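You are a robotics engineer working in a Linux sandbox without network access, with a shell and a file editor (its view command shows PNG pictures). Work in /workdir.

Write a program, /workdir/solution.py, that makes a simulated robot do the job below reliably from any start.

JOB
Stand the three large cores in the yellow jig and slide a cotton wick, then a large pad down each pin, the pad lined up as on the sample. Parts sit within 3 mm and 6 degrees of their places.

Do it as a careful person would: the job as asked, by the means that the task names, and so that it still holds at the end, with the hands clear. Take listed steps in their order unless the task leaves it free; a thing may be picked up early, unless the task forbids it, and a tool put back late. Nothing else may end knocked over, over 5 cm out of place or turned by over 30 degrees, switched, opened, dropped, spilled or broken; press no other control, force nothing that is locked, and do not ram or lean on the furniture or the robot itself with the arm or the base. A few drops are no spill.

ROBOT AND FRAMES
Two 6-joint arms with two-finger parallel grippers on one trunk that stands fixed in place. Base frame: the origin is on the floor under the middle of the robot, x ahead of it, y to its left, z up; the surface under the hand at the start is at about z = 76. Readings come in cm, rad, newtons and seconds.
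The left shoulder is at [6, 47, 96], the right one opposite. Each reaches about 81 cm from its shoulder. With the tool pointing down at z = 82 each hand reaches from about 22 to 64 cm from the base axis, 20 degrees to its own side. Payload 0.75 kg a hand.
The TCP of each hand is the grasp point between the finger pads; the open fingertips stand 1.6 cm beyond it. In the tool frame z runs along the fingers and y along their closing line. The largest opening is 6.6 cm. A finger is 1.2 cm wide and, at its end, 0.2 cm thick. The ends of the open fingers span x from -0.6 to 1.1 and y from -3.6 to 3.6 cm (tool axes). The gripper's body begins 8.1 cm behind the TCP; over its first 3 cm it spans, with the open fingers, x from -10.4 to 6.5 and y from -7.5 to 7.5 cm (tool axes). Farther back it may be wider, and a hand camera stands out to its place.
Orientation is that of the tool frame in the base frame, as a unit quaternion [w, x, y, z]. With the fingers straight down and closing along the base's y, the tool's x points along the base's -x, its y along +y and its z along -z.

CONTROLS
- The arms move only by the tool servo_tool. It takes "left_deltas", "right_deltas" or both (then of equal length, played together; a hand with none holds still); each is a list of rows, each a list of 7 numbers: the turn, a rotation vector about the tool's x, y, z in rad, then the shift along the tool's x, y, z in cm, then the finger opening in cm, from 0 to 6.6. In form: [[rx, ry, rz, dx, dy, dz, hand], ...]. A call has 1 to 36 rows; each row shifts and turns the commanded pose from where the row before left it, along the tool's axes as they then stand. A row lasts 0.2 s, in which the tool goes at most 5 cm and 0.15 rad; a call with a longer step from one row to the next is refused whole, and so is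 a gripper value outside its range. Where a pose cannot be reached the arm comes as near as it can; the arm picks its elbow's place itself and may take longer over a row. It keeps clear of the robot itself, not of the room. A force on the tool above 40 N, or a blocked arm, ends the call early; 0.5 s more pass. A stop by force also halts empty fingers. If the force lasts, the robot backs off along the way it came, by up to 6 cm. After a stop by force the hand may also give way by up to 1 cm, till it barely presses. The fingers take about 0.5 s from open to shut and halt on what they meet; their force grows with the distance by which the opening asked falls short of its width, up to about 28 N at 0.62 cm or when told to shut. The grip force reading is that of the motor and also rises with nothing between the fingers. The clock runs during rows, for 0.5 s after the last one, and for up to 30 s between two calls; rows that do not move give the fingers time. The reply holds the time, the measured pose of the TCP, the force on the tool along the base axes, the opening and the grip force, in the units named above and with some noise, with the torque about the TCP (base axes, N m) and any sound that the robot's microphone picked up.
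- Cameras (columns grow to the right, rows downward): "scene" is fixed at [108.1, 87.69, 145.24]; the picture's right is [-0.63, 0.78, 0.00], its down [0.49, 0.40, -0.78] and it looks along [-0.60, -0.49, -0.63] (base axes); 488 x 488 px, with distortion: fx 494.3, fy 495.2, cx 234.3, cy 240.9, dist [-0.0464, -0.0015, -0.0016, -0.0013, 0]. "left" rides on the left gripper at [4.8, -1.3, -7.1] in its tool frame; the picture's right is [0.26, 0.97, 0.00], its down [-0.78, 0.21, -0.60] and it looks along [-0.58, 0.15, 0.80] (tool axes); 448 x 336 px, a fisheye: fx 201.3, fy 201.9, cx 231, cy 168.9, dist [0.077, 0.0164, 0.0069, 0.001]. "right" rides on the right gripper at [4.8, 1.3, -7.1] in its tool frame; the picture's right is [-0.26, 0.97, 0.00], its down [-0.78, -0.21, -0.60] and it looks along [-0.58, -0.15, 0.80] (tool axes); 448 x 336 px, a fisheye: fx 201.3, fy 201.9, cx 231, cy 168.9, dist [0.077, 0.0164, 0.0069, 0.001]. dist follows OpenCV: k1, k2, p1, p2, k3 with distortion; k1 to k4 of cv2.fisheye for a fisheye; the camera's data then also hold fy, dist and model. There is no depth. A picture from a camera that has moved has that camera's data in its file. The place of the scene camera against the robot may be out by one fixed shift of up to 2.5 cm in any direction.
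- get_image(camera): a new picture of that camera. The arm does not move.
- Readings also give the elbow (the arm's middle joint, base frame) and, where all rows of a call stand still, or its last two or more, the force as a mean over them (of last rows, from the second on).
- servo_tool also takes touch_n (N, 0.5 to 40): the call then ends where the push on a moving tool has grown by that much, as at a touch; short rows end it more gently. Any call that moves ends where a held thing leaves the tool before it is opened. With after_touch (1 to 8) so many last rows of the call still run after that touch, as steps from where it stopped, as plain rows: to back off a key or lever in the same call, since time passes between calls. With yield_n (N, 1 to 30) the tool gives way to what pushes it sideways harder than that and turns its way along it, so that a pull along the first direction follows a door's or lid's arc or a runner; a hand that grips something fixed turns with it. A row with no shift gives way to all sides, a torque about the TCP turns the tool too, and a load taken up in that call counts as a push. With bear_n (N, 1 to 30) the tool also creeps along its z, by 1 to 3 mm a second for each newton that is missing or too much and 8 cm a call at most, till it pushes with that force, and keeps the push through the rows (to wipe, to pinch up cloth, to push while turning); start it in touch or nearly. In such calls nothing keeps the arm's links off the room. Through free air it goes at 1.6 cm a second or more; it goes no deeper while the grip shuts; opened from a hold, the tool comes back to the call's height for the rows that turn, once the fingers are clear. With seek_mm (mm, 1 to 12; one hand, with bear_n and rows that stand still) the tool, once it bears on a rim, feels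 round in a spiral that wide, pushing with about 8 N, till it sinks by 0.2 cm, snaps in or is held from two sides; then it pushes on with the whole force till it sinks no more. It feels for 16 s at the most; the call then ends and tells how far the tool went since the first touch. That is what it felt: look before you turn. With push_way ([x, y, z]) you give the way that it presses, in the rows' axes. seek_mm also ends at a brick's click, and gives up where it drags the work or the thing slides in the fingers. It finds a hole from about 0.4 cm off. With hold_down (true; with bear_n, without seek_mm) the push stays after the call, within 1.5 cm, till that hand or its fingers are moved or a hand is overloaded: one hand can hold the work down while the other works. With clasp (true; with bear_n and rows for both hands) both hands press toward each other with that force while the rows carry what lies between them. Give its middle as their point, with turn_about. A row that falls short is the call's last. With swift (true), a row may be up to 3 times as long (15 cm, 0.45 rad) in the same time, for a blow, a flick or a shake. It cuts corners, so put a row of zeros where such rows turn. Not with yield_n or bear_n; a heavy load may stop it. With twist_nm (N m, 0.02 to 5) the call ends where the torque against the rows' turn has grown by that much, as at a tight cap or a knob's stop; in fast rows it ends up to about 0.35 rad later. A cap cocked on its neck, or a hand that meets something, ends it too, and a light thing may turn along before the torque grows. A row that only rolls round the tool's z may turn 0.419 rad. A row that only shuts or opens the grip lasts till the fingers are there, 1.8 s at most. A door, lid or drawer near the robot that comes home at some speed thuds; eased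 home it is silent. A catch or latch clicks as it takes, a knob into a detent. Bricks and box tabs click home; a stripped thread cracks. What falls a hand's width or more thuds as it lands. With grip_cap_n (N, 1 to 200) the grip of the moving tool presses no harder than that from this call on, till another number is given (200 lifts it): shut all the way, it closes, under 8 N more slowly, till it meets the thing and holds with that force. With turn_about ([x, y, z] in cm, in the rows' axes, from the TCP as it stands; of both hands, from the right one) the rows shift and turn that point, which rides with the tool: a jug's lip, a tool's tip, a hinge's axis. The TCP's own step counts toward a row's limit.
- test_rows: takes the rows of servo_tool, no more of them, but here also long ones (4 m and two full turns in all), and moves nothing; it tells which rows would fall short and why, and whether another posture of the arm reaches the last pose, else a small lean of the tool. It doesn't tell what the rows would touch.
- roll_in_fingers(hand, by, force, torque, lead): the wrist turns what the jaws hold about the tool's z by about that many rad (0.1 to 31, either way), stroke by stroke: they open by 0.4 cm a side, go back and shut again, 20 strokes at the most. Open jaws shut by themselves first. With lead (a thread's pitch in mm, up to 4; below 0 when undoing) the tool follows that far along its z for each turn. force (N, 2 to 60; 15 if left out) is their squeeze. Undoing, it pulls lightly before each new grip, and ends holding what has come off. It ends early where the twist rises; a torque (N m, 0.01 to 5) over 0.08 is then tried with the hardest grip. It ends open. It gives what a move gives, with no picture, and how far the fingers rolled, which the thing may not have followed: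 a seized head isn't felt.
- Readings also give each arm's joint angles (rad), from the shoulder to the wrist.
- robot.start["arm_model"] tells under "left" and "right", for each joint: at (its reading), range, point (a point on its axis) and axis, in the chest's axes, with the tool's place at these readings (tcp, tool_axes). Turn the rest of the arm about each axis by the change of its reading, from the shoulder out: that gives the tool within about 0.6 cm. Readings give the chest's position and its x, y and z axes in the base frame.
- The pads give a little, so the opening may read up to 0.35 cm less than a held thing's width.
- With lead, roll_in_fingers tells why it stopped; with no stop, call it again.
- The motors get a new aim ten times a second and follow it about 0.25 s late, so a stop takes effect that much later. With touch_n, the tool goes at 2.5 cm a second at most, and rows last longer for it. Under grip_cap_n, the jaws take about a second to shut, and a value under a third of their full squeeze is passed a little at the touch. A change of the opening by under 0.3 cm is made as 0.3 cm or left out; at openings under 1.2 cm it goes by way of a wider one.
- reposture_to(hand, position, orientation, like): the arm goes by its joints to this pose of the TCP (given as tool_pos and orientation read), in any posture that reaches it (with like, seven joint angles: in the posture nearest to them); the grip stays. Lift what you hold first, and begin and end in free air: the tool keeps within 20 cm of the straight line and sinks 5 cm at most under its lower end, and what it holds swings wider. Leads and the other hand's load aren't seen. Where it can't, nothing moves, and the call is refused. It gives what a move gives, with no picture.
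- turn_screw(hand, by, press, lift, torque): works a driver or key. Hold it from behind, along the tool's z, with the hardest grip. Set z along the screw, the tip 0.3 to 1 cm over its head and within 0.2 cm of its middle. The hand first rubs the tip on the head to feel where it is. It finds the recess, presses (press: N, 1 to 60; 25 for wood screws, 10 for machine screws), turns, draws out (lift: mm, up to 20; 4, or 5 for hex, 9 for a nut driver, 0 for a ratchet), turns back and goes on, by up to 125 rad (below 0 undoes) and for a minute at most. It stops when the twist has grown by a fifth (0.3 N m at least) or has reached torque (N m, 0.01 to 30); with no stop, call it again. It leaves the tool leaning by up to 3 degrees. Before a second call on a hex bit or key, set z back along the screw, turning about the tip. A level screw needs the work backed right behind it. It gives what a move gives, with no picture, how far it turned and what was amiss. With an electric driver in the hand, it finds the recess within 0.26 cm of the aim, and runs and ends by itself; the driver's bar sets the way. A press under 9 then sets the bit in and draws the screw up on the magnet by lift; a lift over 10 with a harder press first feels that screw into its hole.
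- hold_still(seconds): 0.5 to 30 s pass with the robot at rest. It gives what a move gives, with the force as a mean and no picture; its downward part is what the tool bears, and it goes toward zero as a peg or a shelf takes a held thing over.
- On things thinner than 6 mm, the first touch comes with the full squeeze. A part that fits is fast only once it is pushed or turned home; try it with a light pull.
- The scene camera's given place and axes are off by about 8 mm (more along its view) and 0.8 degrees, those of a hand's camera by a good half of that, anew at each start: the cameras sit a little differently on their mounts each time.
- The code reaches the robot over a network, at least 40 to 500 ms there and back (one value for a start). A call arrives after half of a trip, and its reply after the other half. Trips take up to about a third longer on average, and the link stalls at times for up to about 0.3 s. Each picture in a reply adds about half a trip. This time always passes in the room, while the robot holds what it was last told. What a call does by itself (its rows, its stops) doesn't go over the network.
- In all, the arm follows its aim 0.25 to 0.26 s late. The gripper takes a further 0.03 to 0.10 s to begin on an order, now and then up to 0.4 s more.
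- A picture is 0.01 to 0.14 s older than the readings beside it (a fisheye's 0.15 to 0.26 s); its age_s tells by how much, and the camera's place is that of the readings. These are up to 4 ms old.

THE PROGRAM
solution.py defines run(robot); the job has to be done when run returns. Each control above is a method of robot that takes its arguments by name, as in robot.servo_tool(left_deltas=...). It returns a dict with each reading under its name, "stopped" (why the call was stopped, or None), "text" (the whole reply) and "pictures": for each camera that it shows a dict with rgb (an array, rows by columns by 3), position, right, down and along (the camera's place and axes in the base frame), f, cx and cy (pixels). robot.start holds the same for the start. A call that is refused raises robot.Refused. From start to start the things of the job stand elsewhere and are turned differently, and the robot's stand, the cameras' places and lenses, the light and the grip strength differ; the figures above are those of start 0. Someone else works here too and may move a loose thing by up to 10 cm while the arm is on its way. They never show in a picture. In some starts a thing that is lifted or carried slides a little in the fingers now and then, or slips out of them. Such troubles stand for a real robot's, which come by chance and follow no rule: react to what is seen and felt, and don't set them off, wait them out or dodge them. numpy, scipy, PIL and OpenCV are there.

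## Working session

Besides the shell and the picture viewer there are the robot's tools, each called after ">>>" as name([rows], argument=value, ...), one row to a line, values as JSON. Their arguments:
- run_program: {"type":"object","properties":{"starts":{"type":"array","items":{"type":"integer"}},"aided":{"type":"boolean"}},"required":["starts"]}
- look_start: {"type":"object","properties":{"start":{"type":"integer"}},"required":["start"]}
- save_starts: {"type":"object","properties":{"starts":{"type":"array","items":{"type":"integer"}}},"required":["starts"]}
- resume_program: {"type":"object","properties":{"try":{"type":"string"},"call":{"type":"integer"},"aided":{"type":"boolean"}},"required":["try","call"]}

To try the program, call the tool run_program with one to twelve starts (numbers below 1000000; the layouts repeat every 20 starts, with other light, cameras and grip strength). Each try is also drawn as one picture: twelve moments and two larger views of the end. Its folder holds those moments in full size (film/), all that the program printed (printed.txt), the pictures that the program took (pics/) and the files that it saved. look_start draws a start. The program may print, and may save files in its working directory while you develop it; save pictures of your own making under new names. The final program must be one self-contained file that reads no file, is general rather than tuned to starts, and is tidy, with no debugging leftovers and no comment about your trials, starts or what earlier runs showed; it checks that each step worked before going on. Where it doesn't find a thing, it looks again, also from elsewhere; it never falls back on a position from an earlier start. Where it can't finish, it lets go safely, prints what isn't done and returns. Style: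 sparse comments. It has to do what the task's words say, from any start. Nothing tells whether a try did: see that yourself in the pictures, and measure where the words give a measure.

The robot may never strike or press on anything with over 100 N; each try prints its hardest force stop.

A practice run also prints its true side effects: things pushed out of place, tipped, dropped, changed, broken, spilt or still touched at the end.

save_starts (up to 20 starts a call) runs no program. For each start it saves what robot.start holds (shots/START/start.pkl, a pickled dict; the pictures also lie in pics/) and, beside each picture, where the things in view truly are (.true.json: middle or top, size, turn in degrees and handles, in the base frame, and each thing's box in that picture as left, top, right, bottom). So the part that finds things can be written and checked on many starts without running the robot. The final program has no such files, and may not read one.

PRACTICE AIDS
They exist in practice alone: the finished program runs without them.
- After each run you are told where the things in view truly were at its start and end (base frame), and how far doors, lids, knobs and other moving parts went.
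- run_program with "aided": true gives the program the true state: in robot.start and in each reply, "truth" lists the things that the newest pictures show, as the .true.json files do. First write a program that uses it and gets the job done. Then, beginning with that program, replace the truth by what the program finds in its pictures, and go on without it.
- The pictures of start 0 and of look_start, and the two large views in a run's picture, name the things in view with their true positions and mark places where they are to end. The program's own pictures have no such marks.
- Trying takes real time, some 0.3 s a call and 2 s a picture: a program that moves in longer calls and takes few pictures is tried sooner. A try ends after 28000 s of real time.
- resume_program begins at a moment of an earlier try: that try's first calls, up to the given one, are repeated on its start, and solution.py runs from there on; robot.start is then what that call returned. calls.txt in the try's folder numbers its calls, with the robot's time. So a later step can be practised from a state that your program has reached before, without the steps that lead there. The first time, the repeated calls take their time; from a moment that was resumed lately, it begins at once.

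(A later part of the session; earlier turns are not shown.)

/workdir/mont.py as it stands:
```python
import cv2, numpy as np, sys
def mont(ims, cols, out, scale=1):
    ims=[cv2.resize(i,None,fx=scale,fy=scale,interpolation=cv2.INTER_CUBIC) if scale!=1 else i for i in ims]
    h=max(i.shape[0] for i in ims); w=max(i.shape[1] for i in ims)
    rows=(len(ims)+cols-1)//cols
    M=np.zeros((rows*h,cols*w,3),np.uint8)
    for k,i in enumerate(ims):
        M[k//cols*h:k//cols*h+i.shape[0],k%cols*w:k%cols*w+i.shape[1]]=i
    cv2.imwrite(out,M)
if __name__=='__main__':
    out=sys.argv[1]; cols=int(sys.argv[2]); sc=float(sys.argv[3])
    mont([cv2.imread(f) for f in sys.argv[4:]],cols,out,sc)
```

View /workdir/v/a.png

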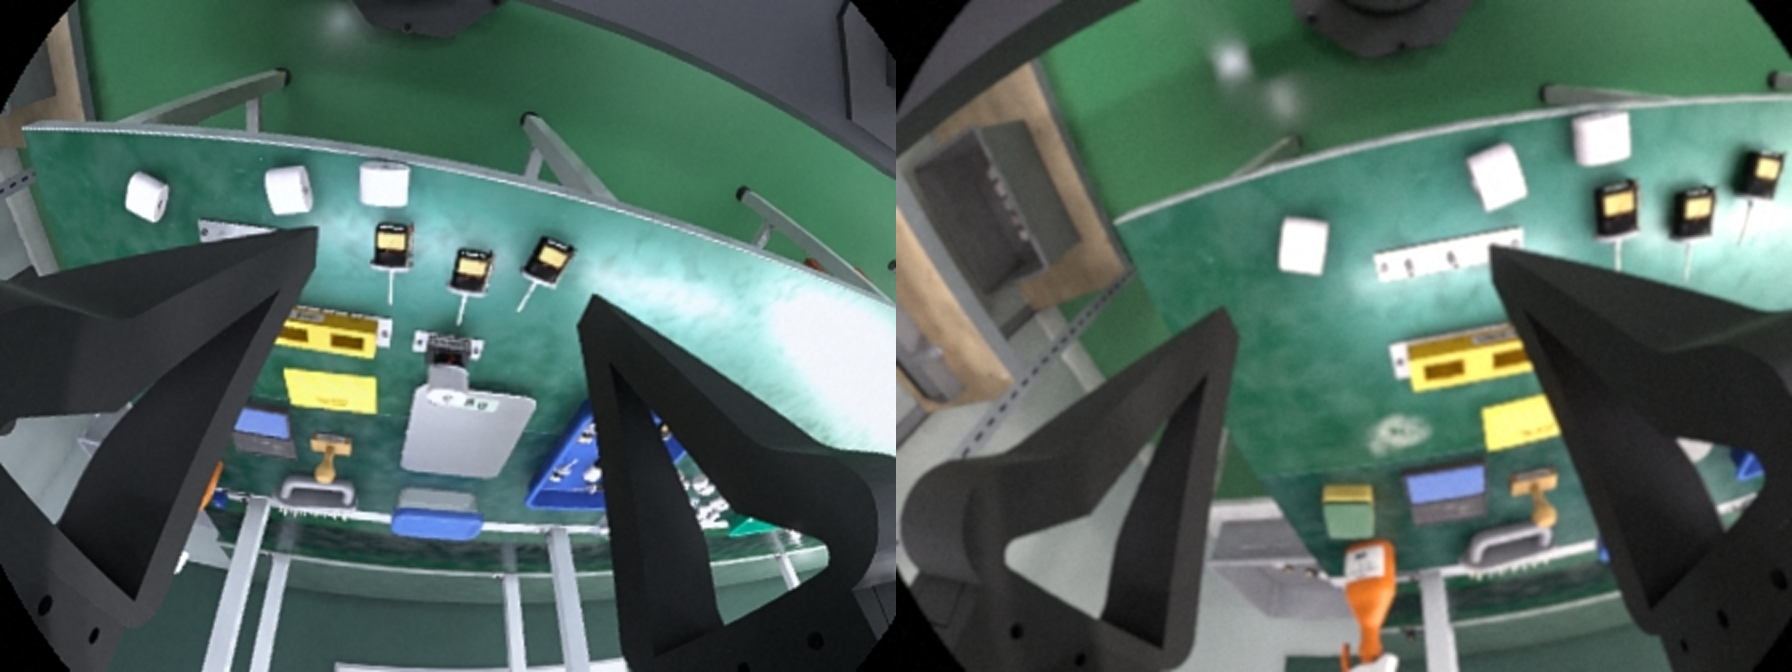

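View /workdir/v/b.png

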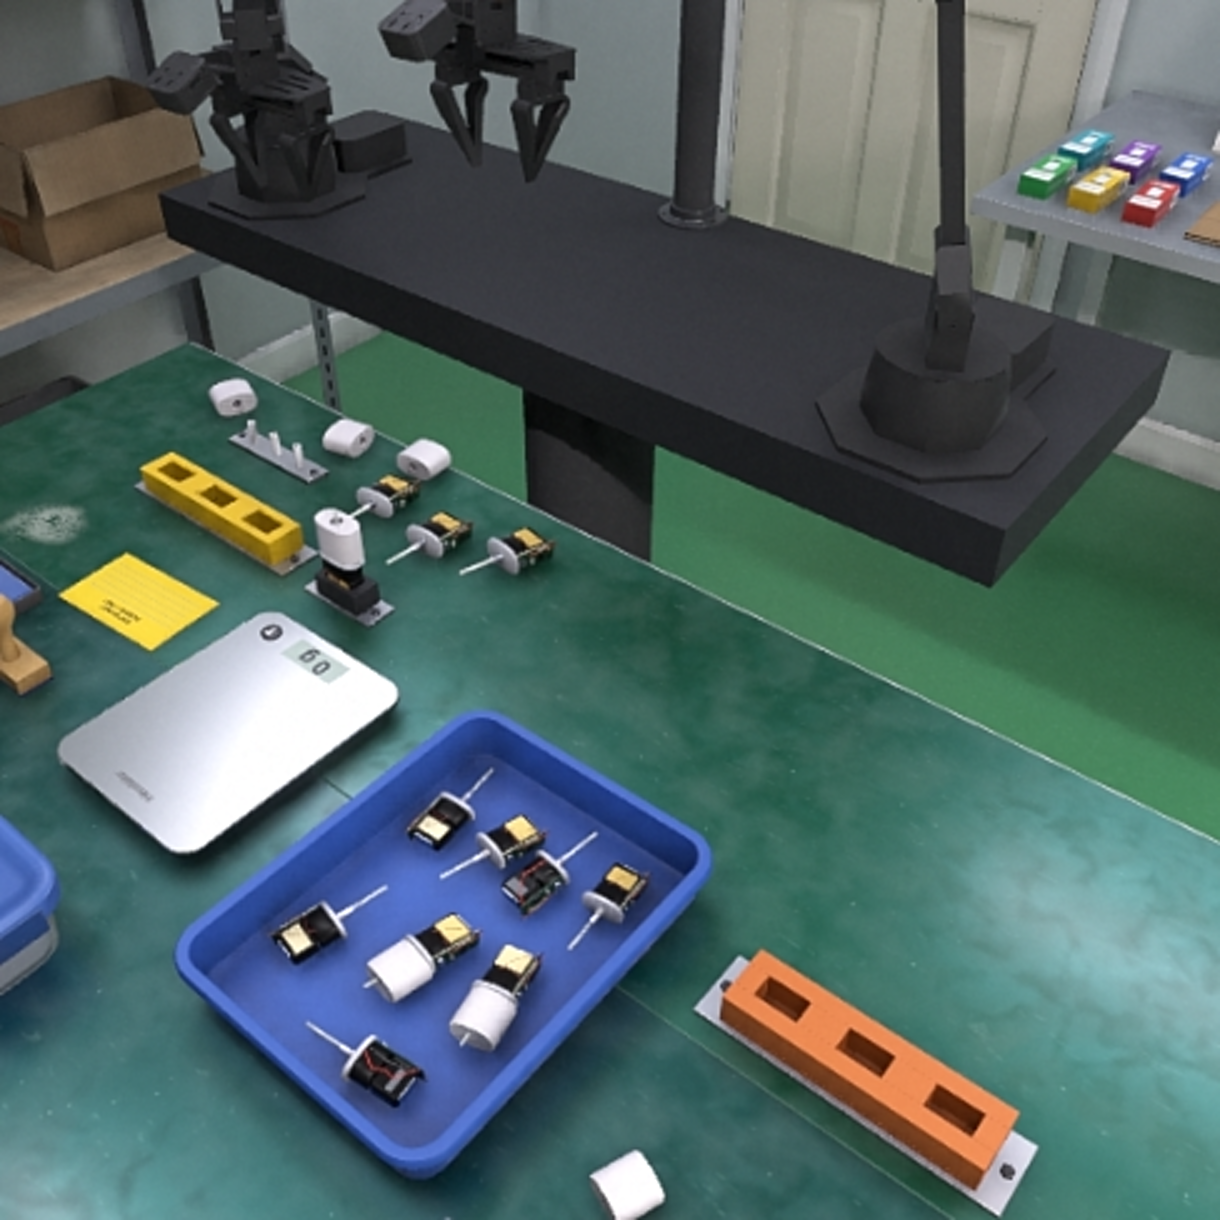

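View /workdir/v/c.png

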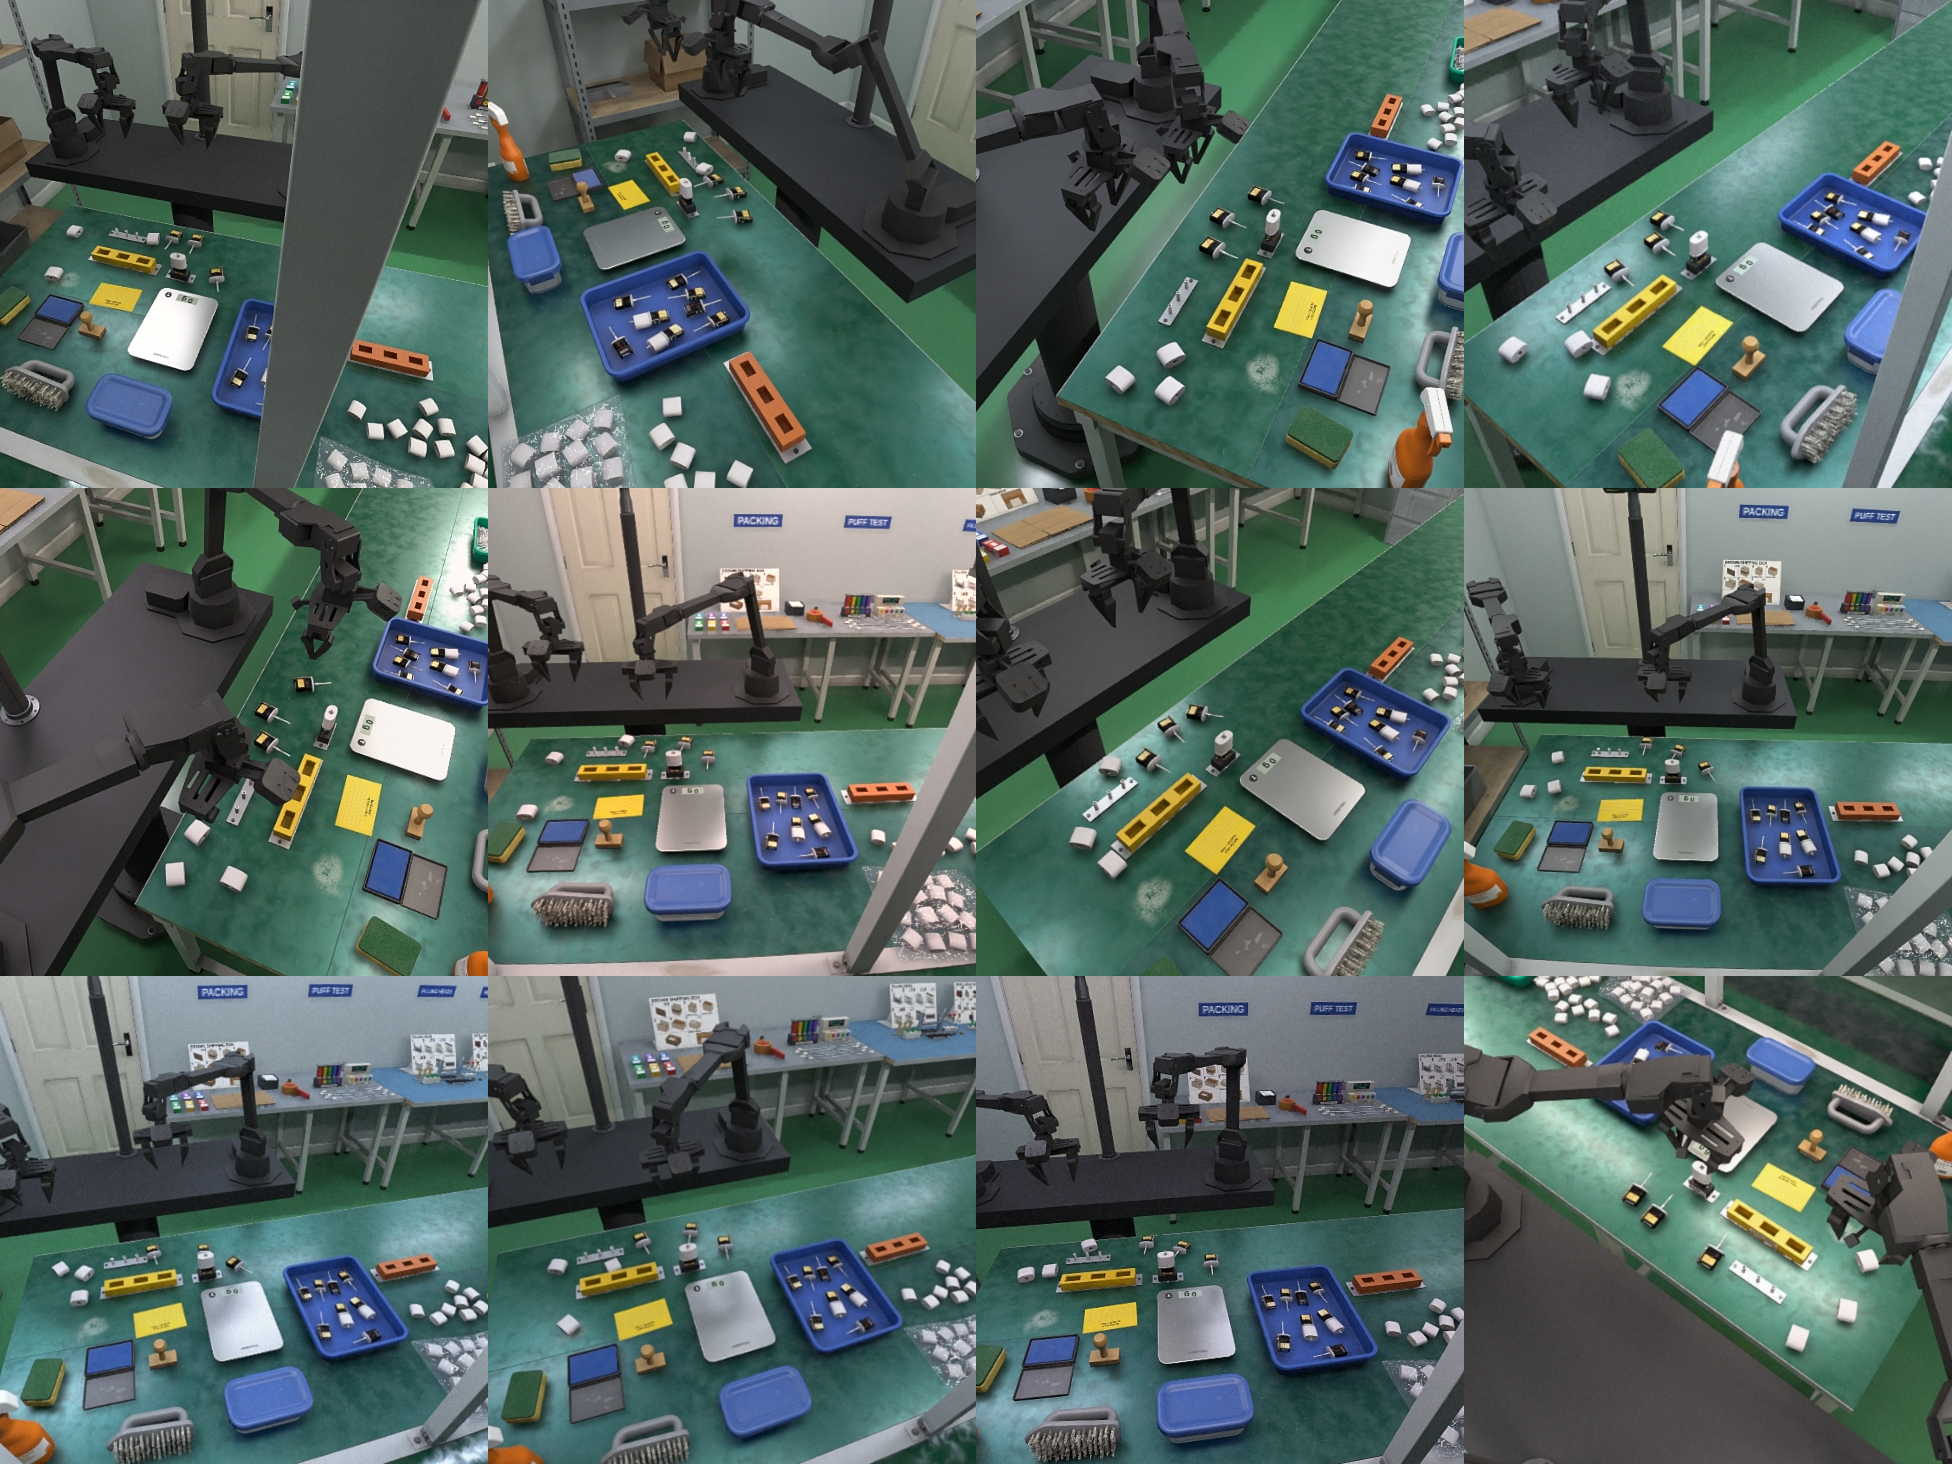

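```bash
cd /workdir; python3 - <<'E'
import json,pickle
for s in range(20):
    T={}
    for c in ['scene','left','right']:
        for t in json.load(open(f'shots/{s}/pics/000_{c}.true.json'))['things']:
            T[(t['name'],tuple(t['centre']))]=t
    st=pickle.load(open(f'shots/{s}/start.pkl','rb'))
    print('==',s,st['left_tool_pos'],st['right_tool_pos'],st['chest position'], 'scene',st['pictures']['scene']['position'],st['pictures']['scene']['f'],st['pictures']['left']['f'],st['pictures']['left']['rgb'].shape,st['pictures']['scene']['rgb'].shape)
    for n in ['large core','large pad','cotton wick','batch card']:
        print('  ',n,[(t['centre'],t['yaw'],t['tilt']) for k,t in sorted(T.items()) if k[0]==n])
    o=[t for k,t in T.items() if k[0] not in ['large core','large pad','cotton wick','batch card']]
    if o: print(o)
E
```

```text
== 0 [26.29, 12.07, 106.95] [33.25, -11.72, 101.04] [0.0, 0.01, 96.0] scene [108.1   87.69 145.24] 494.3 201.3 (336, 448, 3) (488, 488, 3)
   large core [([41.8, 23.8, 77.3], 79.0, 85), ([43.4, 8.5, 77.3], 95.0, 85), ([44.8, 16.7, 77.3], 91.0, 85)]
   large pad [([34.9, 6.8, 77.2], 95.0, 90), ([36.9, -2.2, 77.2], 14.0, 90), ([39.3, -18.3, 77.2], -23.0, 90)]
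   cotton wick [([43.0, -10.1, 77.8], -90.0, 0), ([43.0, -6.5, 77.8], -90.0, 0), ([43.0, -2.9, 77.8], -90.0, 0)]
   batch card [([66.0, 2.0, 76.1], -86.0, 0)]
== 1 [30.96, 17.02, 109.74] [26.92, -10.43, 107.52] [-0.01, -0.01, 96.01] scene [113.84  52.1  158.72] 376.8 201.3 (336, 448, 3) (488, 488, 3)
   large core [([36.1, 15.8, 77.3], 93.0, 85), ([36.3, 8.3, 77.3], 89.0, 85), ([48.2, 27.3, 77.3], 113.0, 85)]
   large pad [([37.3, 2.4, 77.2], 16.0, 90), ([41.3, -24.0, 77.2], 1.0, 90), ([59.4, -19.2, 77.2], 100.0, 90)]
   cotton wick [([38.0, -10.1, 77.8], -90.0, 0), ([38.0, -6.5, 77.8], -90.0, 0), ([38.0, -2.9, 77.8], -90.0, 0)]
   batch card []
[{'name': 'bench scale tare button', 'centre': [57.4, 16.5, 77.9], 'handles': [[57.4, 16.5, 78.1]], 'moves': 'slides', 'axis': [0.0, 0.0, -1.0], 'now': -0.0, 'shut_open': [0.0, 0.2]}]
== 2 [28.77, 2.11, 105.22] [34.73, -23.27, 107.6] [0.01, 0.0, 96.0] scene [ 79.34  94.44 146.54] 434.1 201.3 (336, 448, 3) (488, 488, 3)
   large core [([31.6, 7.3, 77.3], 86.0, 85), ([34.2, -1.2, 77.3], 99.0, 85), ([35.4, 17.0, 77.3], 73.0, 85)]
   large pad [([27.1, -28.9, 77.2], 51.0, 90), ([31.9, -7.9, 77.2], -154.0, 90), ([51.1, -28.0, 77.2], -40.0, 90)]
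   cotton wick [([33.0, -20.1, 77.8], -90.0, 0), ([33.0, -16.5, 77.8], -90.0, 0), ([33.0, -12.9, 77.8], -90.0, 0)]
   batch card [([56.0, -8.0, 76.1], -86.0, 0)]
[{'name': 'bench scale tare button', 'centre': [52.4, 6.5, 77.9], 'handles': [[52.4, 6.5, 78.1]], 'moves': 'slides', 'axis': [0.0, 0.0, -1.0], 'now': -0.0, 'shut_open': [0.0, 0.2]}, {'name': 'bench scale', 'centre': [61.0, 12.0, 76.9], 'size': [17.0, 22.0, 1.8], 'yaw': -90.0, 'tilt': 0, 'foot_top_z': [76.0, 77.8], 'box': [364, 110, 422, 138]}, {'name': 'ink pad', 'centre': [68.5, -20.0, 76.8], 'size': [11.0, 14.4, 1.6], 'yaw': -90.0, 'tilt': 0, 'foot_top_z': [76.0, 77.6], 'box': [244, 178, 291, 224]}]
== 3 [33.9, 9.55, 97.81] [31.04, -16.85, 106.46] [-0.0, -0.0, 96.01] scene [ 78.41 -79.   175.34] 642.1 201.3 (336, 448, 3) (488, 488, 3)
   large core [([38.2, 18.5, 77.3], 79.0, 85), ([40.1, 9.0, 77.3], 80.0, 85), ([43.1, 29.3, 77.3], 83.0, 85)]
   large pad [([37.0, -27.9, 77.2], -14.0, 90), ([42.9, -19.4, 77.2], 56.0, 90), ([46.2, -26.2, 77.2], 76.0, 90)]
   cotton wick [([38.0, -10.1, 77.8], -90.0, 0), ([38.0, -6.5, 77.8], -90.0, 0), ([38.0, -2.9, 77.8], -90.0, 0)]
   batch card [([61.0, 2.0, 76.1], -86.0, 0)]
[{'name': 'bench scale tare button', 'centre': [57.4, 16.5, 77.9], 'handles': [[57.4, 16.5, 78.1]], 'moves': 'slides', 'axis': [0.0, 0.0, -1.0], 'now': -0.0, 'shut_open': [0.0, 0.2]}, {'name': 'bench scale', 'centre': [66.0, 22.0, 76.9], 'size': [17.0, 22.0, 1.8], 'yaw': -90.0, 'tilt': 0, 'foot_top_z': [76.0, 77.8], 'box': [372, 185, 416, 207]}, {'name': 'rubber stamp', 'centre': [73.0, 2.0, 79.9], 'size': [6.2, 3.0, 7.8], 'yaw': -90.0, 'tilt': 0, 'foot_top_z': [76.0, 83.8], 'box': [318, 202, 341, 231]}]
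== 4 [26.94, 10.65, 107.84] [37.6, -18.07, 100.17] [0.0, -0.0, 96.02] scene [112.2  -59.05 168.63] 625.4 201.3 (336, 448, 3) (488, 488, 3)
   large core [([35.1, 22.2, 77.3], 91.0, 85), ([39.0, 3.3, 77.3], 79.0, 85), ([39.3, 15.3, 77.3], 83.0, 85)]
   large pad [([37.4, -23.6, 77.2], 97.0, 90), ([45.8, -14.8, 77.3], 79.0, 90), ([55.6, -19.3, 77.2], -63.0, 90)]
   cotton wick [([38.0, -10.1, 77.8], -90.0, 0), ([38.0, -6.5, 77.8], -90.0, 0), ([38.0, -2.9, 77.8], -90.0, 0)]
   batch card [([61.0, 2.0, 76.1], -86.0, 0)]
[{'name': 'ink pad', 'centre': [73.5, -10.0, 76.8], 'size': [11.0, 14.4, 1.6], 'yaw': -90.0, 'tilt': 0, 'foot_top_z': [76.0, 77.6], 'box': [281, 193, 332, 241]}, {'name': 'sponge', 'centre': [73.0, -24.0, 77.6], 'corners': [[77.9, -21.8, 77.7], [69.1, -20.3, 76.3], [68.1, -26.2, 77.7], [76.9, -27.7, 78.9]], 'top_z': 79.2, 'box': [236, 214, 265, 248]}, {'name': 'bench scale tare button', 'centre': [57.4, 16.5, 77.9], 'handles': [[57.4, 16.5, 78.1]], 'moves': 'slides', 'axis': [0.0, 0.0, -1.0], 'now': -0.0, 'shut_open': [0.0, 0.2]}]
== 5 [39.1, 24.75, 105.54] [33.87, -9.64, 101.43] [0.01, 0.01, 96.0] scene [ 49.36 -39.6  163.84] 460.0 201.3 (336, 448, 3) (488, 488, 3)
   large core [([31.0, 26.1, 77.3], 80.0, 85), ([34.1, 17.8, 77.3], 76.0, 85), ([36.6, 39.4, 77.3], 116.0, 85)]
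   large pad [([27.6, -17.2, 77.2], 121.0, 90), ([27.6, -7.7, 77.2], 76.0, 90), ([38.2, -13.5, 77.2], 177.0, 90)]
   cotton wick [([33.0, -0.1, 77.8], -90.0, 0), ([33.0, 3.5, 77.8], -90.0, 0), ([33.0, 7.1, 77.8], -90.0, 0)]
   batch card [([56.0, 12.0, 76.1], -86.0, 0)]
[{'name': 'bench scale tare button', 'centre': [52.4, 26.5, 77.9], 'handles': [[52.4, 26.5, 78.1]], 'moves': 'slides', 'axis': [0.0, 0.0, -1.0], 'now': -0.0, 'shut_open': [0.0, 0.2], 'box': [430, 127, 438, 135]}, {'name': 'bench scale', 'centre': [61.0, 32.0, 76.9], 'size': [17.0, 22.0, 1.8], 'yaw': -90.0, 'tilt': 0, 'foot_top_z': [76.0, 77.8], 'box': [419, 99, 483, 141]}, {'name': 'rubber stamp', 'centre': [68.0, 12.0, 79.9], 'size': [6.2, 3.0, 7.8], 'yaw': -90.0, 'tilt': 0, 'foot_top_z': [76.0, 83.8]}, {'name': 'sponge', 'centre': [68.0, -14.0, 77.6], 'corners': [[72.9, -11.8, 77.7], [64.1, -10.3, 76.3], [63.1, -16.2, 77.7], [71.9, -17.7, 78.9]], 'top_z': 79.2, 'box': [246, 207, 276, 243]}, {'name': 'ink pad', 'centre': [68.5, 0.0, 76.8], 'size': [11.0, 14.4, 1.6], 'yaw': -90.0, 'tilt': 0, 'foot_top_z': [76.0, 77.6], 'box': [291, 186, 340, 235]}, {'name': 'vaporiser core', 'centre': [55.7, 51.3, 77.2], 'size': [3.2, 1.8, 8.1], 'yaw': -86.0, 'tilt': 86, 'foot_top_z': [76.0, 78.4]}]
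== 6 [33.29, 11.62, 97.82] [32.45, -13.77, 104.02] [-0.01, 0.0, 96.0] scene [123.09  25.6  146.78] 350.7 201.3 (336, 448, 3) (488, 488, 3)
   large core [([30.9, 18.3, 77.3], 76.0, 85), ([32.6, 6.8, 77.3], 84.0, 85), ([38.6, 26.3, 77.3], 87.0, 85)]
   large pad [([27.4, -1.0, 77.2], 69.0, 90), ([35.7, -22.3, 77.2], 74.0, 90), ([58.3, -21.8, 77.2], -92.0, 90)]
   cotton wick [([33.0, -10.1, 77.8], -90.0, 0), ([33.0, -6.5, 77.8], -90.0, 0), ([33.0, -2.9, 77.8], -90.0, 0)]
   batch card [([56.0, 2.0, 76.1], -86.0, 0)]
[{'name': 'bench scale tare button', 'centre': [52.4, 16.5, 77.9], 'handles': [[52.4, 16.5, 78.1]], 'moves': 'slides', 'axis': [0.0, 0.0, -1.0], 'now': -0.0, 'shut_open': [0.0, 0.2]}, {'name': 'bench scale', 'centre': [61.0, 22.0, 76.9], 'size': [17.0, 22.0, 1.8], 'yaw': -90.0, 'tilt': 0, 'foot_top_z': [76.0, 77.8], 'box': [397, 121, 451, 147]}, {'name': 'rubber stamp', 'centre': [68.0, 2.0, 79.9], 'size': [6.2, 3.0, 7.8], 'yaw': -90.0, 'tilt': 0, 'foot_top_z': [76.0, 83.8], 'box': [319, 198, 346, 230]}, {'name': 'ink pad', 'centre': [68.5, -10.0, 76.8], 'size': [11.0, 14.4, 1.6], 'yaw': -90.0, 'tilt': 0, 'foot_top_z': [76.0, 77.6], 'box': [262, 188, 310, 233]}, {'name': 'vaporiser core', 'centre': [55.8, 41.3, 77.2], 'size': [3.2, 1.8, 8.1], 'yaw': -86.0, 'tilt': 86, 'foot_top_z': [76.0, 78.4]}]
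== 7 [27.69, 8.29, 106.91] [35.72, -21.58, 106.26] [0.02, 0.02, 95.99] scene [ 87.85 -35.57 151.81] 436.9 201.3 (336, 448, 3) (488, 488, 3)
   large core [([34.8, 9.9, 77.3], 79.0, 85), ([36.6, 19.1, 77.3], 116.0, 85), ([38.6, 0.6, 77.3], 95.0, 85)]
   large pad [([31.8, -6.4, 77.2], -147.0, 90), ([41.6, -21.2, 77.2], 33.0, 90), ([50.0, -20.9, 77.2], 2.0, 90)]
   cotton wick [([38.0, -15.1, 77.8], -90.0, 0), ([38.0, -11.5, 77.8], -90.0, 0), ([38.0, -7.9, 77.8], -90.0, 0)]
   batch card [([61.0, -3.0, 76.1], -86.0, 0)]
[{'name': 'bench scale tare button', 'centre': [57.4, 11.5, 77.9], 'handles': [[57.4, 11.5, 78.1]], 'moves': 'slides', 'axis': [0.0, 0.0, -1.0], 'now': -0.0, 'shut_open': [0.0, 0.2]}]
== 8 [32.45, 13.83, 100.1] [38.44, -24.61, 101.33] [-0.02, 0.03, 96.01] scene [115.93  26.22 156.07] 328.4 201.3 (336, 448, 3) (488, 488, 3)
   large core [([29.5, 5.4, 77.3], 89.0, 85), ([32.8, 16.4, 77.3], 69.0, 85), ([40.7, 27.7, 77.3], 116.0, 85)]
   large pad [([36.0, -23.7, 77.2], 19.0, 90), ([49.1, -20.2, 77.2], -156.0, 90), ([51.2, -27.6, 77.2], 1.0, 90)]
   cotton wick [([33.0, -10.1, 77.8], -90.0, 0), ([33.0, -6.5, 77.8], -90.0, 0), ([33.0, -2.9, 77.8], -90.0, 0)]
   batch card [([56.0, 2.0, 76.1], -86.0, 0)]
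[{'name': 'bench scale tare button', 'centre': [52.4, 16.5, 77.9], 'handles': [[52.4, 16.5, 78.1]], 'moves': 'slides', 'axis': [0.0, 0.0, -1.0], 'now': -0.0, 'shut_open': [0.0, 0.2], 'box': [441, 99, 450, 110]}, {'name': 'bench scale', 'centre': [61.0, 22.0, 76.9], 'size': [17.0, 22.0, 1.8], 'yaw': -90.0, 'tilt': 0, 'foot_top_z': [76.0, 77.8], 'box': [412, 63, 492, 158]}, {'name': 'sponge', 'centre': [68.0, -24.0, 77.6], 'corners': [[72.9, -21.8, 77.7], [64.1, -20.3, 76.3], [63.1, -26.2, 77.7], [71.9, -27.7, 78.9]], 'top_z': 79.2, 'box': [255, 188, 288, 228]}, {'name': 'ink pad', 'centre': [68.5, -10.0, 76.8], 'size': [11.0, 14.4, 1.6], 'yaw': -90.0, 'tilt': 0, 'foot_top_z': [76.0, 77.6], 'box': [305, 186, 320, 218]}, {'name': 'vaporiser core', 'centre': [55.7, 41.3, 77.2], 'size': [3.2, 1.8, 8.1], 'yaw': -86.0, 'tilt': 86, 'foot_top_z': [76.0, 78.4]}, {'name': 'rubber stamp', 'centre': [68.0, 2.0, 79.9], 'size': [6.2, 3.0, 7.8], 'yaw': -90.0, 'tilt': 0, 'foot_top_z': [76.0, 83.8]}]
== 9 [31.94, 15.11, 105.42] [37.1, -19.1, 101.89] [0.01, 0.0, 95.99] scene [120.43  10.98 152.77] 353.8 201.3 (336, 448, 3) (488, 488, 3)
   large core [([37.6, 7.1, 77.3], 99.0, 85), ([40.9, 22.1, 77.3], 85.0, 85), ([48.4, 31.5, 77.3], 126.0, 85)]
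   large pad [([37.3, -20.3, 77.2], 35.0, 90), ([40.6, -13.2, 77.2], -39.0, 90), ([49.9, -13.7, 77.2], -91.0, 90)]
   cotton wick [([38.0, -5.1, 77.8], -90.0, 0), ([38.0, -1.5, 77.8], -90.0, 0), ([38.0, 2.1, 77.8], -90.0, 0)]
   batch card [([61.0, 7.0, 76.1], -86.0, 0)]
[{'name': 'bench scale tare button', 'centre': [57.4, 21.5, 77.9], 'handles': [[57.4, 21.5, 78.1]], 'moves': 'slides', 'axis': [0.0, 0.0, -1.0], 'now': -0.0, 'shut_open': [0.0, 0.2]}, {'name': 'sponge', 'centre': [73.0, -19.0, 77.6], 'corners': [[77.9, -16.8, 77.7], [69.1, -15.3, 76.3], [68.1, -21.2, 77.7], [76.9, -22.7, 78.9]], 'top_z': 79.2, 'box': [266, 210, 295, 245]}]
== 10 [38.34, 16.42, 97.85] [32.88, -12.92, 104.56] [0.0, -0.01, 95.99] scene [112.87   5.75 155.01] 363.7 201.3 (336, 448, 3) (488, 488, 3)
   large core [([37.6, 5.7, 77.3], 102.0, 85), ([37.8, 19.4, 77.3], 70.0, 85), ([46.0, 27.7, 77.3], 82.0, 85)]
   large pad [([39.2, -17.9, 77.2], 68.0, 90), ([43.5, -3.3, 77.2], -164.0, 90), ([58.3, -15.2, 77.2], -143.0, 90)]
   cotton wick [([38.0, -10.1, 77.8], -90.0, 0), ([38.0, -6.5, 77.8], -90.0, 0), ([38.0, -2.9, 77.8], -90.0, 0)]
   batch card [([61.0, 2.0, 76.1], -86.0, 0)]
[{'name': 'bench scale tare button', 'centre': [57.4, 16.5, 77.9], 'handles': [[57.4, 16.5, 78.1]], 'moves': 'slides', 'axis': [0.0, 0.0, -1.0], 'now': -0.0, 'shut_open': [0.0, 0.2]}, {'name': 'bench scale', 'centre': [66.0, 22.0, 76.9], 'size': [17.0, 22.0, 1.8], 'yaw': -90.0, 'tilt': 0, 'foot_top_z': [76.0, 77.8], 'box': [367, 152, 411, 193]}, {'name': 'vaporiser core', 'centre': [60.8, 41.3, 77.2], 'size': [3.2, 1.8, 8.1], 'yaw': -86.0, 'tilt': 86, 'foot_top_z': [76.0, 78.4]}, {'name': 'rubber stamp', 'centre': [73.0, 2.0, 79.9], 'size': [6.2, 3.0, 7.8], 'yaw': -90.0, 'tilt': 0, 'foot_top_z': [76.0, 83.8], 'box': [304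, 205, 331, 237]}, {'name': 'vaporiser core', 'centre': [62.5, 45.9, 77.2], 'size': [3.2, 1.8, 8.1], 'yaw': 78.0, 'tilt': 86, 'foot_top_z': [76.0, 78.4]}]
== 11 [33.58, 24.78, 108.73] [34.73, -5.67, 101.01] [-0.0, 0.01, 95.99] scene [124.26  23.25 146.1 ] 360.4 201.3 (336, 448, 3) (488, 488, 3)
   large core [([34.6, 15.5, 77.3], 83.0, 85), ([38.7, 25.2, 77.3], 62.0, 85), ([46.3, 34.0, 77.3], 87.0, 85)]
   large pad [([32.3, -2.0, 77.2], -69.0, 90), ([42.6, -11.3, 77.2], -177.0, 90), ([43.3, -17.7, 77.2], 106.0, 90)]
   cotton wick [([38.0, -5.1, 77.8], -90.0, 0), ([38.0, -1.5, 77.8], -90.0, 0), ([38.0, 2.1, 77.8], -90.0, 0)]
   batch card [([61.0, 7.0, 76.1], -86.0, 0)]
[{'name': 'bench scale tare button', 'centre': [57.4, 21.5, 77.9], 'handles': [[57.4, 21.5, 78.1]], 'moves': 'slides', 'axis': [0.0, 0.0, -1.0], 'now': -0.0, 'shut_open': [0.0, 0.2]}]
== 12 [33.81, 10.06, 104.56] [36.0, -21.11, 106.12] [-0.01, 0.01, 96.01] scene [ -8.97 -23.19 175.36] 513.6 201.3 (336, 448, 3) (488, 488, 3)
   large core [([33.4, 4.4, 77.3], 95.0, 85), ([33.6, 20.1, 77.3], 91.0, 85), ([35.3, 27.1, 77.3], 97.0, 85)]
   large pad [([27.7, -19.4, 77.2], 15.0, 90), ([38.4, -24.2, 77.2], -157.0, 90), ([50.5, -22.2, 77.2], 51.0, 90)]
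   cotton wick [([33.0, -10.1, 77.8], -90.0, 0), ([33.0, -6.5, 77.8], -90.0, 0), ([33.0, -2.9, 77.8], -90.0, 0)]
   batch card [([56.0, 2.0, 76.1], -86.0, 0)]
[{'name': 'bench scale tare button', 'centre': [52.4, 16.5, 77.9], 'handles': [[52.4, 16.5, 78.1]], 'moves': 'slides', 'axis': [0.0, 0.0, -1.0], 'now': -0.0, 'shut_open': [0.0, 0.2], 'box': [400, 109, 408, 118]}, {'name': 'bench scale', 'centre': [61.0, 22.0, 76.9], 'size': [17.0, 22.0, 1.8], 'yaw': -90.0, 'tilt': 0, 'foot_top_z': [76.0, 77.8], 'box': [379, 86, 452, 155]}, {'name': 'sponge', 'centre': [68.0, -24.0, 77.6], 'corners': [[72.9, -21.8, 77.7], [64.1, -20.3, 76.3], [63.1, -26.2, 77.7], [71.9, -27.7, 78.9]], 'top_z': 79.2, 'box': [231, 177, 258, 212]}, {'name': 'rubber stamp', 'centre': [68.0, 2.0, 79.9], 'size': [6.2, 3.0, 7.8], 'yaw': -90.0, 'tilt': 0, 'foot_top_z': [76.0, 83.8]}, {'name': 'ink pad', 'centre': [68.5, -10.0, 76.8], 'size': [11.0, 14.4, 1.6], 'yaw': -90.0, 'tilt': 0, 'foot_top_z': [76.0, 77.6], 'box': [274, 162, 307, 206]}]
== 13 [35.13, 22.53, 102.54] [27.88, -7.3, 106.42] [0.0, 0.01, 96.0] scene [ 56.26 -46.83 156.36] 519.9 201.3 (336, 448, 3) (488, 488, 3)
   large core [([29.5, 22.4, 77.3], 82.0, 85), ([29.6, 13.2, 77.3], 99.0, 85), ([34.3, 32.7, 77.3], 105.0, 85)]
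   large pad [([27.5, 5.4, 77.2], -139.0, 90), ([32.8, -20.6, 77.2], 158.0, 90), ([50.3, -12.0, 77.2], 175.0, 90)]
   cotton wick [([33.0, -5.1, 77.8], -90.0, 0), ([33.0, -1.5, 77.8], -90.0, 0), ([33.0, 2.1, 77.8], -90.0, 0)]
   batch card [([56.0, 7.0, 76.1], -86.0, 0)]
[{'name': 'bench scale tare button', 'centre': [52.4, 21.5, 77.9], 'handles': [[52.4, 21.5, 78.1]], 'moves': 'slides', 'axis': [0.0, 0.0, -1.0], 'now': -0.0, 'shut_open': [0.0, 0.2]}, {'name': 'bench scale', 'centre': [61.0, 27.0, 76.9], 'size': [17.0, 22.0, 1.8], 'yaw': -90.0, 'tilt': 0, 'foot_top_z': [76.0, 77.8]}, {'name': 'vaporiser core', 'centre': [55.8, 46.3, 77.2], 'size': [3.2, 1.8, 8.1], 'yaw': -86.0, 'tilt': 86, 'foot_top_z': [76.0, 78.4]}, {'name': 'vaporiser core', 'centre': [57.5, 50.9, 77.2], 'size': [3.2, 1.8, 8.1], 'yaw': 78.0, 'tilt': 86, 'foot_top_z': [76.0, 78.4], 'box': [466, 129, 480, 141]}, {'name': 'rubber stamp', 'centre': [68.0, 7.0, 79.9], 'size': [6.2, 3.0, 7.8], 'yaw': -90.0, 'tilt': 0, 'foot_top_z': [76.0, 83.8], 'box': [313, 199, 340, 230]}]
== 14 [38.94, 14.68, 97.82] [32.78, -13.06, 105.82] [0.01, -0.01, 95.99] scene [126.08  15.48 144.99] 350.9 201.3 (336, 448, 3) (488, 488, 3)
   large core [([34.9, 22.8, 77.3], 98.0, 85), ([37.6, 10.4, 77.3], 108.0, 85), ([45.8, 32.7, 77.3], 108.0, 85)]
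   large pad [([32.9, -12.5, 77.2], 147.0, 90), ([38.7, -19.5, 77.2], 25.0, 90), ([47.2, -16.7, 77.2], -131.0, 90)]
   cotton wick [([38.0, -5.1, 77.8], -90.0, 0), ([38.0, -1.5, 77.8], -90.0, 0), ([38.0, 2.1, 77.8], -90.0, 0)]
   batch card [([61.0, 7.0, 76.1], -86.0, 0)]
[{'name': 'bench scale tare button', 'centre': [57.4, 21.5, 77.9], 'handles': [[57.4, 21.5, 78.1]], 'moves': 'slides', 'axis': [0.0, 0.0, -1.0], 'now': -0.0, 'shut_open': [0.0, 0.2]}, {'name': 'bench scale', 'centre': [66.0, 27.0, 76.9], 'size': [17.0, 22.0, 1.8], 'yaw': -90.0, 'tilt': 0, 'foot_top_z': [76.0, 77.8], 'box': [384, 123, 450, 202]}, {'name': 'rubber stamp', 'centre': [73.0, 7.0, 79.9], 'size': [6.2, 3.0, 7.8], 'yaw': -90.0, 'tilt': 0, 'foot_top_z': [76.0, 83.8], 'box': [332, 197, 356, 227]}, {'name': 'ink pad', 'centre': [73.5, -5.0, 76.8], 'size': [11.0, 14.4, 1.6], 'yaw': -90.0, 'tilt': 0, 'foot_top_z': [76.0, 77.6], 'box': [281, 189, 324, 232]}, {'name': 'vaporiser core', 'centre': [60.8, 46.3, 77.2], 'size': [3.2, 1.8, 8.1], 'yaw': -86.0, 'tilt': 86, 'foot_top_z': [76.0, 78.4]}]
== 15 [37.73, 28.73, 100.59] [27.76, -7.8, 106.8] [0.01, -0.01, 96.02] scene [ 44.37 -31.08 168.12] 485.1 201.3 (336, 448, 3) (488, 488, 3)
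   large core [([41.7, 34.3, 77.3], 102.0, 85), ([43.9, 17.6, 77.3], 64.0, 85), ([45.8, 26.6, 77.3], 85.0, 85)]
   large pad [([37.2, -4.3, 77.2], -36.0, 90), ([55.0, -11.6, 77.2], -96.0, 90), ([60.6, -7.9, 77.2], -105.0, 90)]
   cotton wick [([43.0, -0.1, 77.8], -90.0, 0), ([43.0, 3.5, 77.8], -90.0, 0), ([43.0, 7.1, 77.8], -90.0, 0)]
   batch card [([66.0, 12.0, 76.1], -86.0, 0)]
[{'name': 'bench scale tare button', 'centre': [62.4, 26.5, 77.9], 'handles': [[62.4, 26.5, 78.1]], 'moves': 'slides', 'axis': [0.0, 0.0, -1.0], 'now': -0.0, 'shut_open': [0.0, 0.2]}, {'name': 'bench scale', 'centre': [71.0, 32.0, 76.9], 'size': [17.0, 22.0, 1.8], 'yaw': -90.0, 'tilt': 0, 'foot_top_z': [76.0, 77.8], 'box': [376, 197, 411, 220]}, {'name': 'vaporiser core', 'centre': [65.8, 51.3, 77.2], 'size': [3.2, 1.8, 8.1], 'yaw': -86.0, 'tilt': 86, 'foot_top_z': [76.0, 78.4]}]
== 16 [27.61, 8.46, 105.76] [26.25, -12.0, 108.54] [0.01, -0.01, 96.01] scene [ 77.74 -16.32 171.94] 349.1 201.3 (336, 448, 3) (488, 488, 3)
   large core [([32.2, 4.6, 77.3], 92.0, 85), ([34.9, 15.4, 77.3], 100.0, 85), ([41.3, 28.3, 77.3], 72.0, 85)]
   large pad [([29.1, -20.0, 77.2], -61.0, 90), ([38.7, -9.9, 77.2], 128.0, 90), ([52.2, -20.2, 77.2], 0.0, 90)]
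   cotton wick [([33.0, -10.1, 77.8], -90.0, 0), ([33.0, -6.5, 77.8], -90.0, 0), ([33.0, -2.9, 77.8], -90.0, 0)]
   batch card [([56.0, 2.0, 76.1], -86.0, 0)]
[{'name': 'bench scale tare button', 'centre': [52.4, 16.5, 77.9], 'handles': [[52.4, 16.5, 78.1]], 'moves': 'slides', 'axis': [0.0, 0.0, -1.0], 'now': -0.0, 'shut_open': [0.0, 0.2]}]
== 17 [38.84, 15.05, 97.85] [32.95, -12.47, 103.25] [0.01, 0.0, 96.01] scene [ 69.65 -32.89 174.56] 521.7 201.3 (336, 448, 3) (488, 488, 3)
   large core [([40.5, 24.2, 77.3], 76.0, 85), ([43.8, 14.1, 77.3], 73.0, 85), ([53.1, 30.9, 77.3], 75.0, 85)]
   large pad [([38.2, -13.8, 77.2], -60.0, 90), ([41.8, -24.9, 77.2], 110.0, 90), ([45.4, -17.7, 77.2], 101.0, 90)]
   cotton wick [([43.0, -5.1, 77.8], -90.0, 0), ([43.0, -1.5, 77.8], -90.0, 0), ([43.0, 2.1, 77.8], -90.0, 0)]
   batch card [([66.0, 7.0, 76.1], -86.0, 0)]
[{'name': 'bench scale tare button', 'centre': [62.4, 21.5, 77.9], 'handles': [[62.4, 21.5, 78.1]], 'moves': 'slides', 'axis': [0.0, 0.0, -1.0], 'now': -0.0, 'shut_open': [0.0, 0.2], 'box': [395, 188, 402, 194]}, {'name': 'bench scale', 'centre': [71.0, 27.0, 76.9], 'size': [17.0, 22.0, 1.8], 'yaw': -90.0, 'tilt': 0, 'foot_top_z': [76.0, 77.8], 'box': [387, 181, 442, 228]}, {'name': 'rubber stamp', 'centre': [78.0, 7.0, 79.9], 'size': [6.2, 3.0, 7.8], 'yaw': -90.0, 'tilt': 0, 'foot_top_z': [76.0, 83.8], 'box': [319, 229, 346, 262]}]
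== 18 [27.59, 8.58, 105.7] [40.0, -21.77, 100.05] [-0.01, -0.01, 96.0] scene [-19.58 -33.03 154.04] 545.2 201.3 (336, 448, 3) (488, 488, 3)
   large core [([30.9, 16.0, 77.3], 101.0, 85), ([32.4, 5.3, 77.3], 80.0, 85), ([34.7, 23.7, 77.3], 94.0, 85)]
   large pad [([37.9, -20.1, 77.2], -166.0, 90), ([39.0, -4.8, 77.2], -162.0, 90), ([51.9, -15.0, 77.2], 25.0, 90)]
   cotton wick [([33.0, -10.1, 77.8], -90.0, 0), ([33.0, -6.5, 77.8], -90.0, 0), ([33.0, -2.9, 77.8], -90.0, 0)]
   batch card [([56.0, 2.0, 76.1], -86.0, 0)]
[{'name': 'sponge', 'centre': [68.0, -24.0, 77.6], 'corners': [[72.9, -21.8, 77.7], [64.1, -20.3, 76.3], [63.1, -26.2, 77.7], [71.9, -27.7, 78.9]], 'top_z': 79.2, 'box': [241, 194, 275, 235]}, {'name': 'ink pad', 'centre': [68.5, -10.0, 76.8], 'size': [11.0, 14.4, 1.6], 'yaw': -90.0, 'tilt': 0, 'foot_top_z': [76.0, 77.6], 'box': [292, 173, 339, 227]}, {'name': 'bench scale tare button', 'centre': [52.4, 16.5, 77.9], 'handles': [[52.4, 16.5, 78.1]], 'moves': 'slides', 'axis': [0.0, 0.0, -1.0], 'now': -0.0, 'shut_open': [0.0, 0.2], 'box': [440, 107, 449, 118]}, {'name': 'rubber stamp', 'centre': [68.0, 2.0, 79.9], 'size': [6.2, 3.0, 7.8], 'yaw': -90.0, 'tilt': 0, 'foot_top_z': [76.0, 83.8]}]
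== 19 [33.91, 24.48, 107.58] [33.18, -11.94, 101.83] [0.0, -0.01, 96.0] scene [ 62.42 -28.76 173.  ] 514.3 201.3 (336, 448, 3) (488, 488, 3)
   large core [([40.2, 24.0, 77.3], 107.0, 85), ([43.8, 14.3, 77.3], 74.0, 85), ([50.2, 34.6, 77.3], 107.0, 85)]
   large pad [([37.7, -18.1, 77.2], 107.0, 90), ([46.8, 3.4, 77.2], -93.0, 90), ([47.2, -17.7, 77.2], 179.0, 90)]
   cotton wick [([43.0, -5.1, 77.8], -90.0, 0), ([43.0, -1.5, 77.8], -90.0, 0), ([43.0, 2.1, 77.8], -90.0, 0)]
   batch card []
[{'name': 'bench scale tare button', 'centre': [62.4, 21.5, 77.9], 'handles': [[62.4, 21.5, 78.1]], 'moves': 'slides', 'axis': [0.0, 0.0, -1.0], 'now': -0.0, 'shut_open': [0.0, 0.2]}]
```

>>> look_start(start=3)

```text
time_s: 0.0
left_tool_pos: [33.9, 9.55, 97.81]
left_orientation: [-0.005, 0.002, 1.0, 0.006]
left_force: [0.6, 0.5, 1.5]
left_wrist_torque: [-0.03, -0.02, -0.03]
left_gripper_width: 6.6
left_finger_force: 0.1
left_joint angles: [0.93, 0.401, 0.0, 1.286, 0.002, 1.47, 0.925]
left_elbow: [16.29, 33.18, 121.3]
right_tool_pos: [31.04, -16.85, 106.46]
right_orientation: [-0.003, -0.002, 1.0, -0.006]
right_force: [-0.1, 0.4, 1.2]
right_wrist_torque: [0.01, 0.01, -0.02]
right_gripper_width: 6.6
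right_finger_force: 0.2
right_joint angles: [0.878, 0.12, 0.0, 1.405, -0.002, 1.63, 0.874]
right_elbow: [12.09, -39.71, 125.11]
chest position: [-0.0, -0.0, 96.01]
chest axes: [[1.0, -0.0002, 0.0], [0.0002, 1.0, 0.0], [0.0, 0.0, 1.0]]
pictures: runs/002_start3/pics/000_scene.png, runs/002_start3/pics/000_right.png, runs/002_start3/pics/000_left.png
```

```bash
cd /workdir; python3 - <<'E'
import cv2
from mont import mont
a=cv2.imread('shots/3/pics/000_scene.png')[170:420,100:350]
b=cv2.imread('shots/4/pics/000_scene.png')[190:440,20:270]
mont([a,b],2,'v/a.png',4)
E
python3 mont.py v/c.png 4 1 shots/{1,2,3,4,5,6,7,8}/pics/000_{left,right}.png
```

```text
(no output)
```

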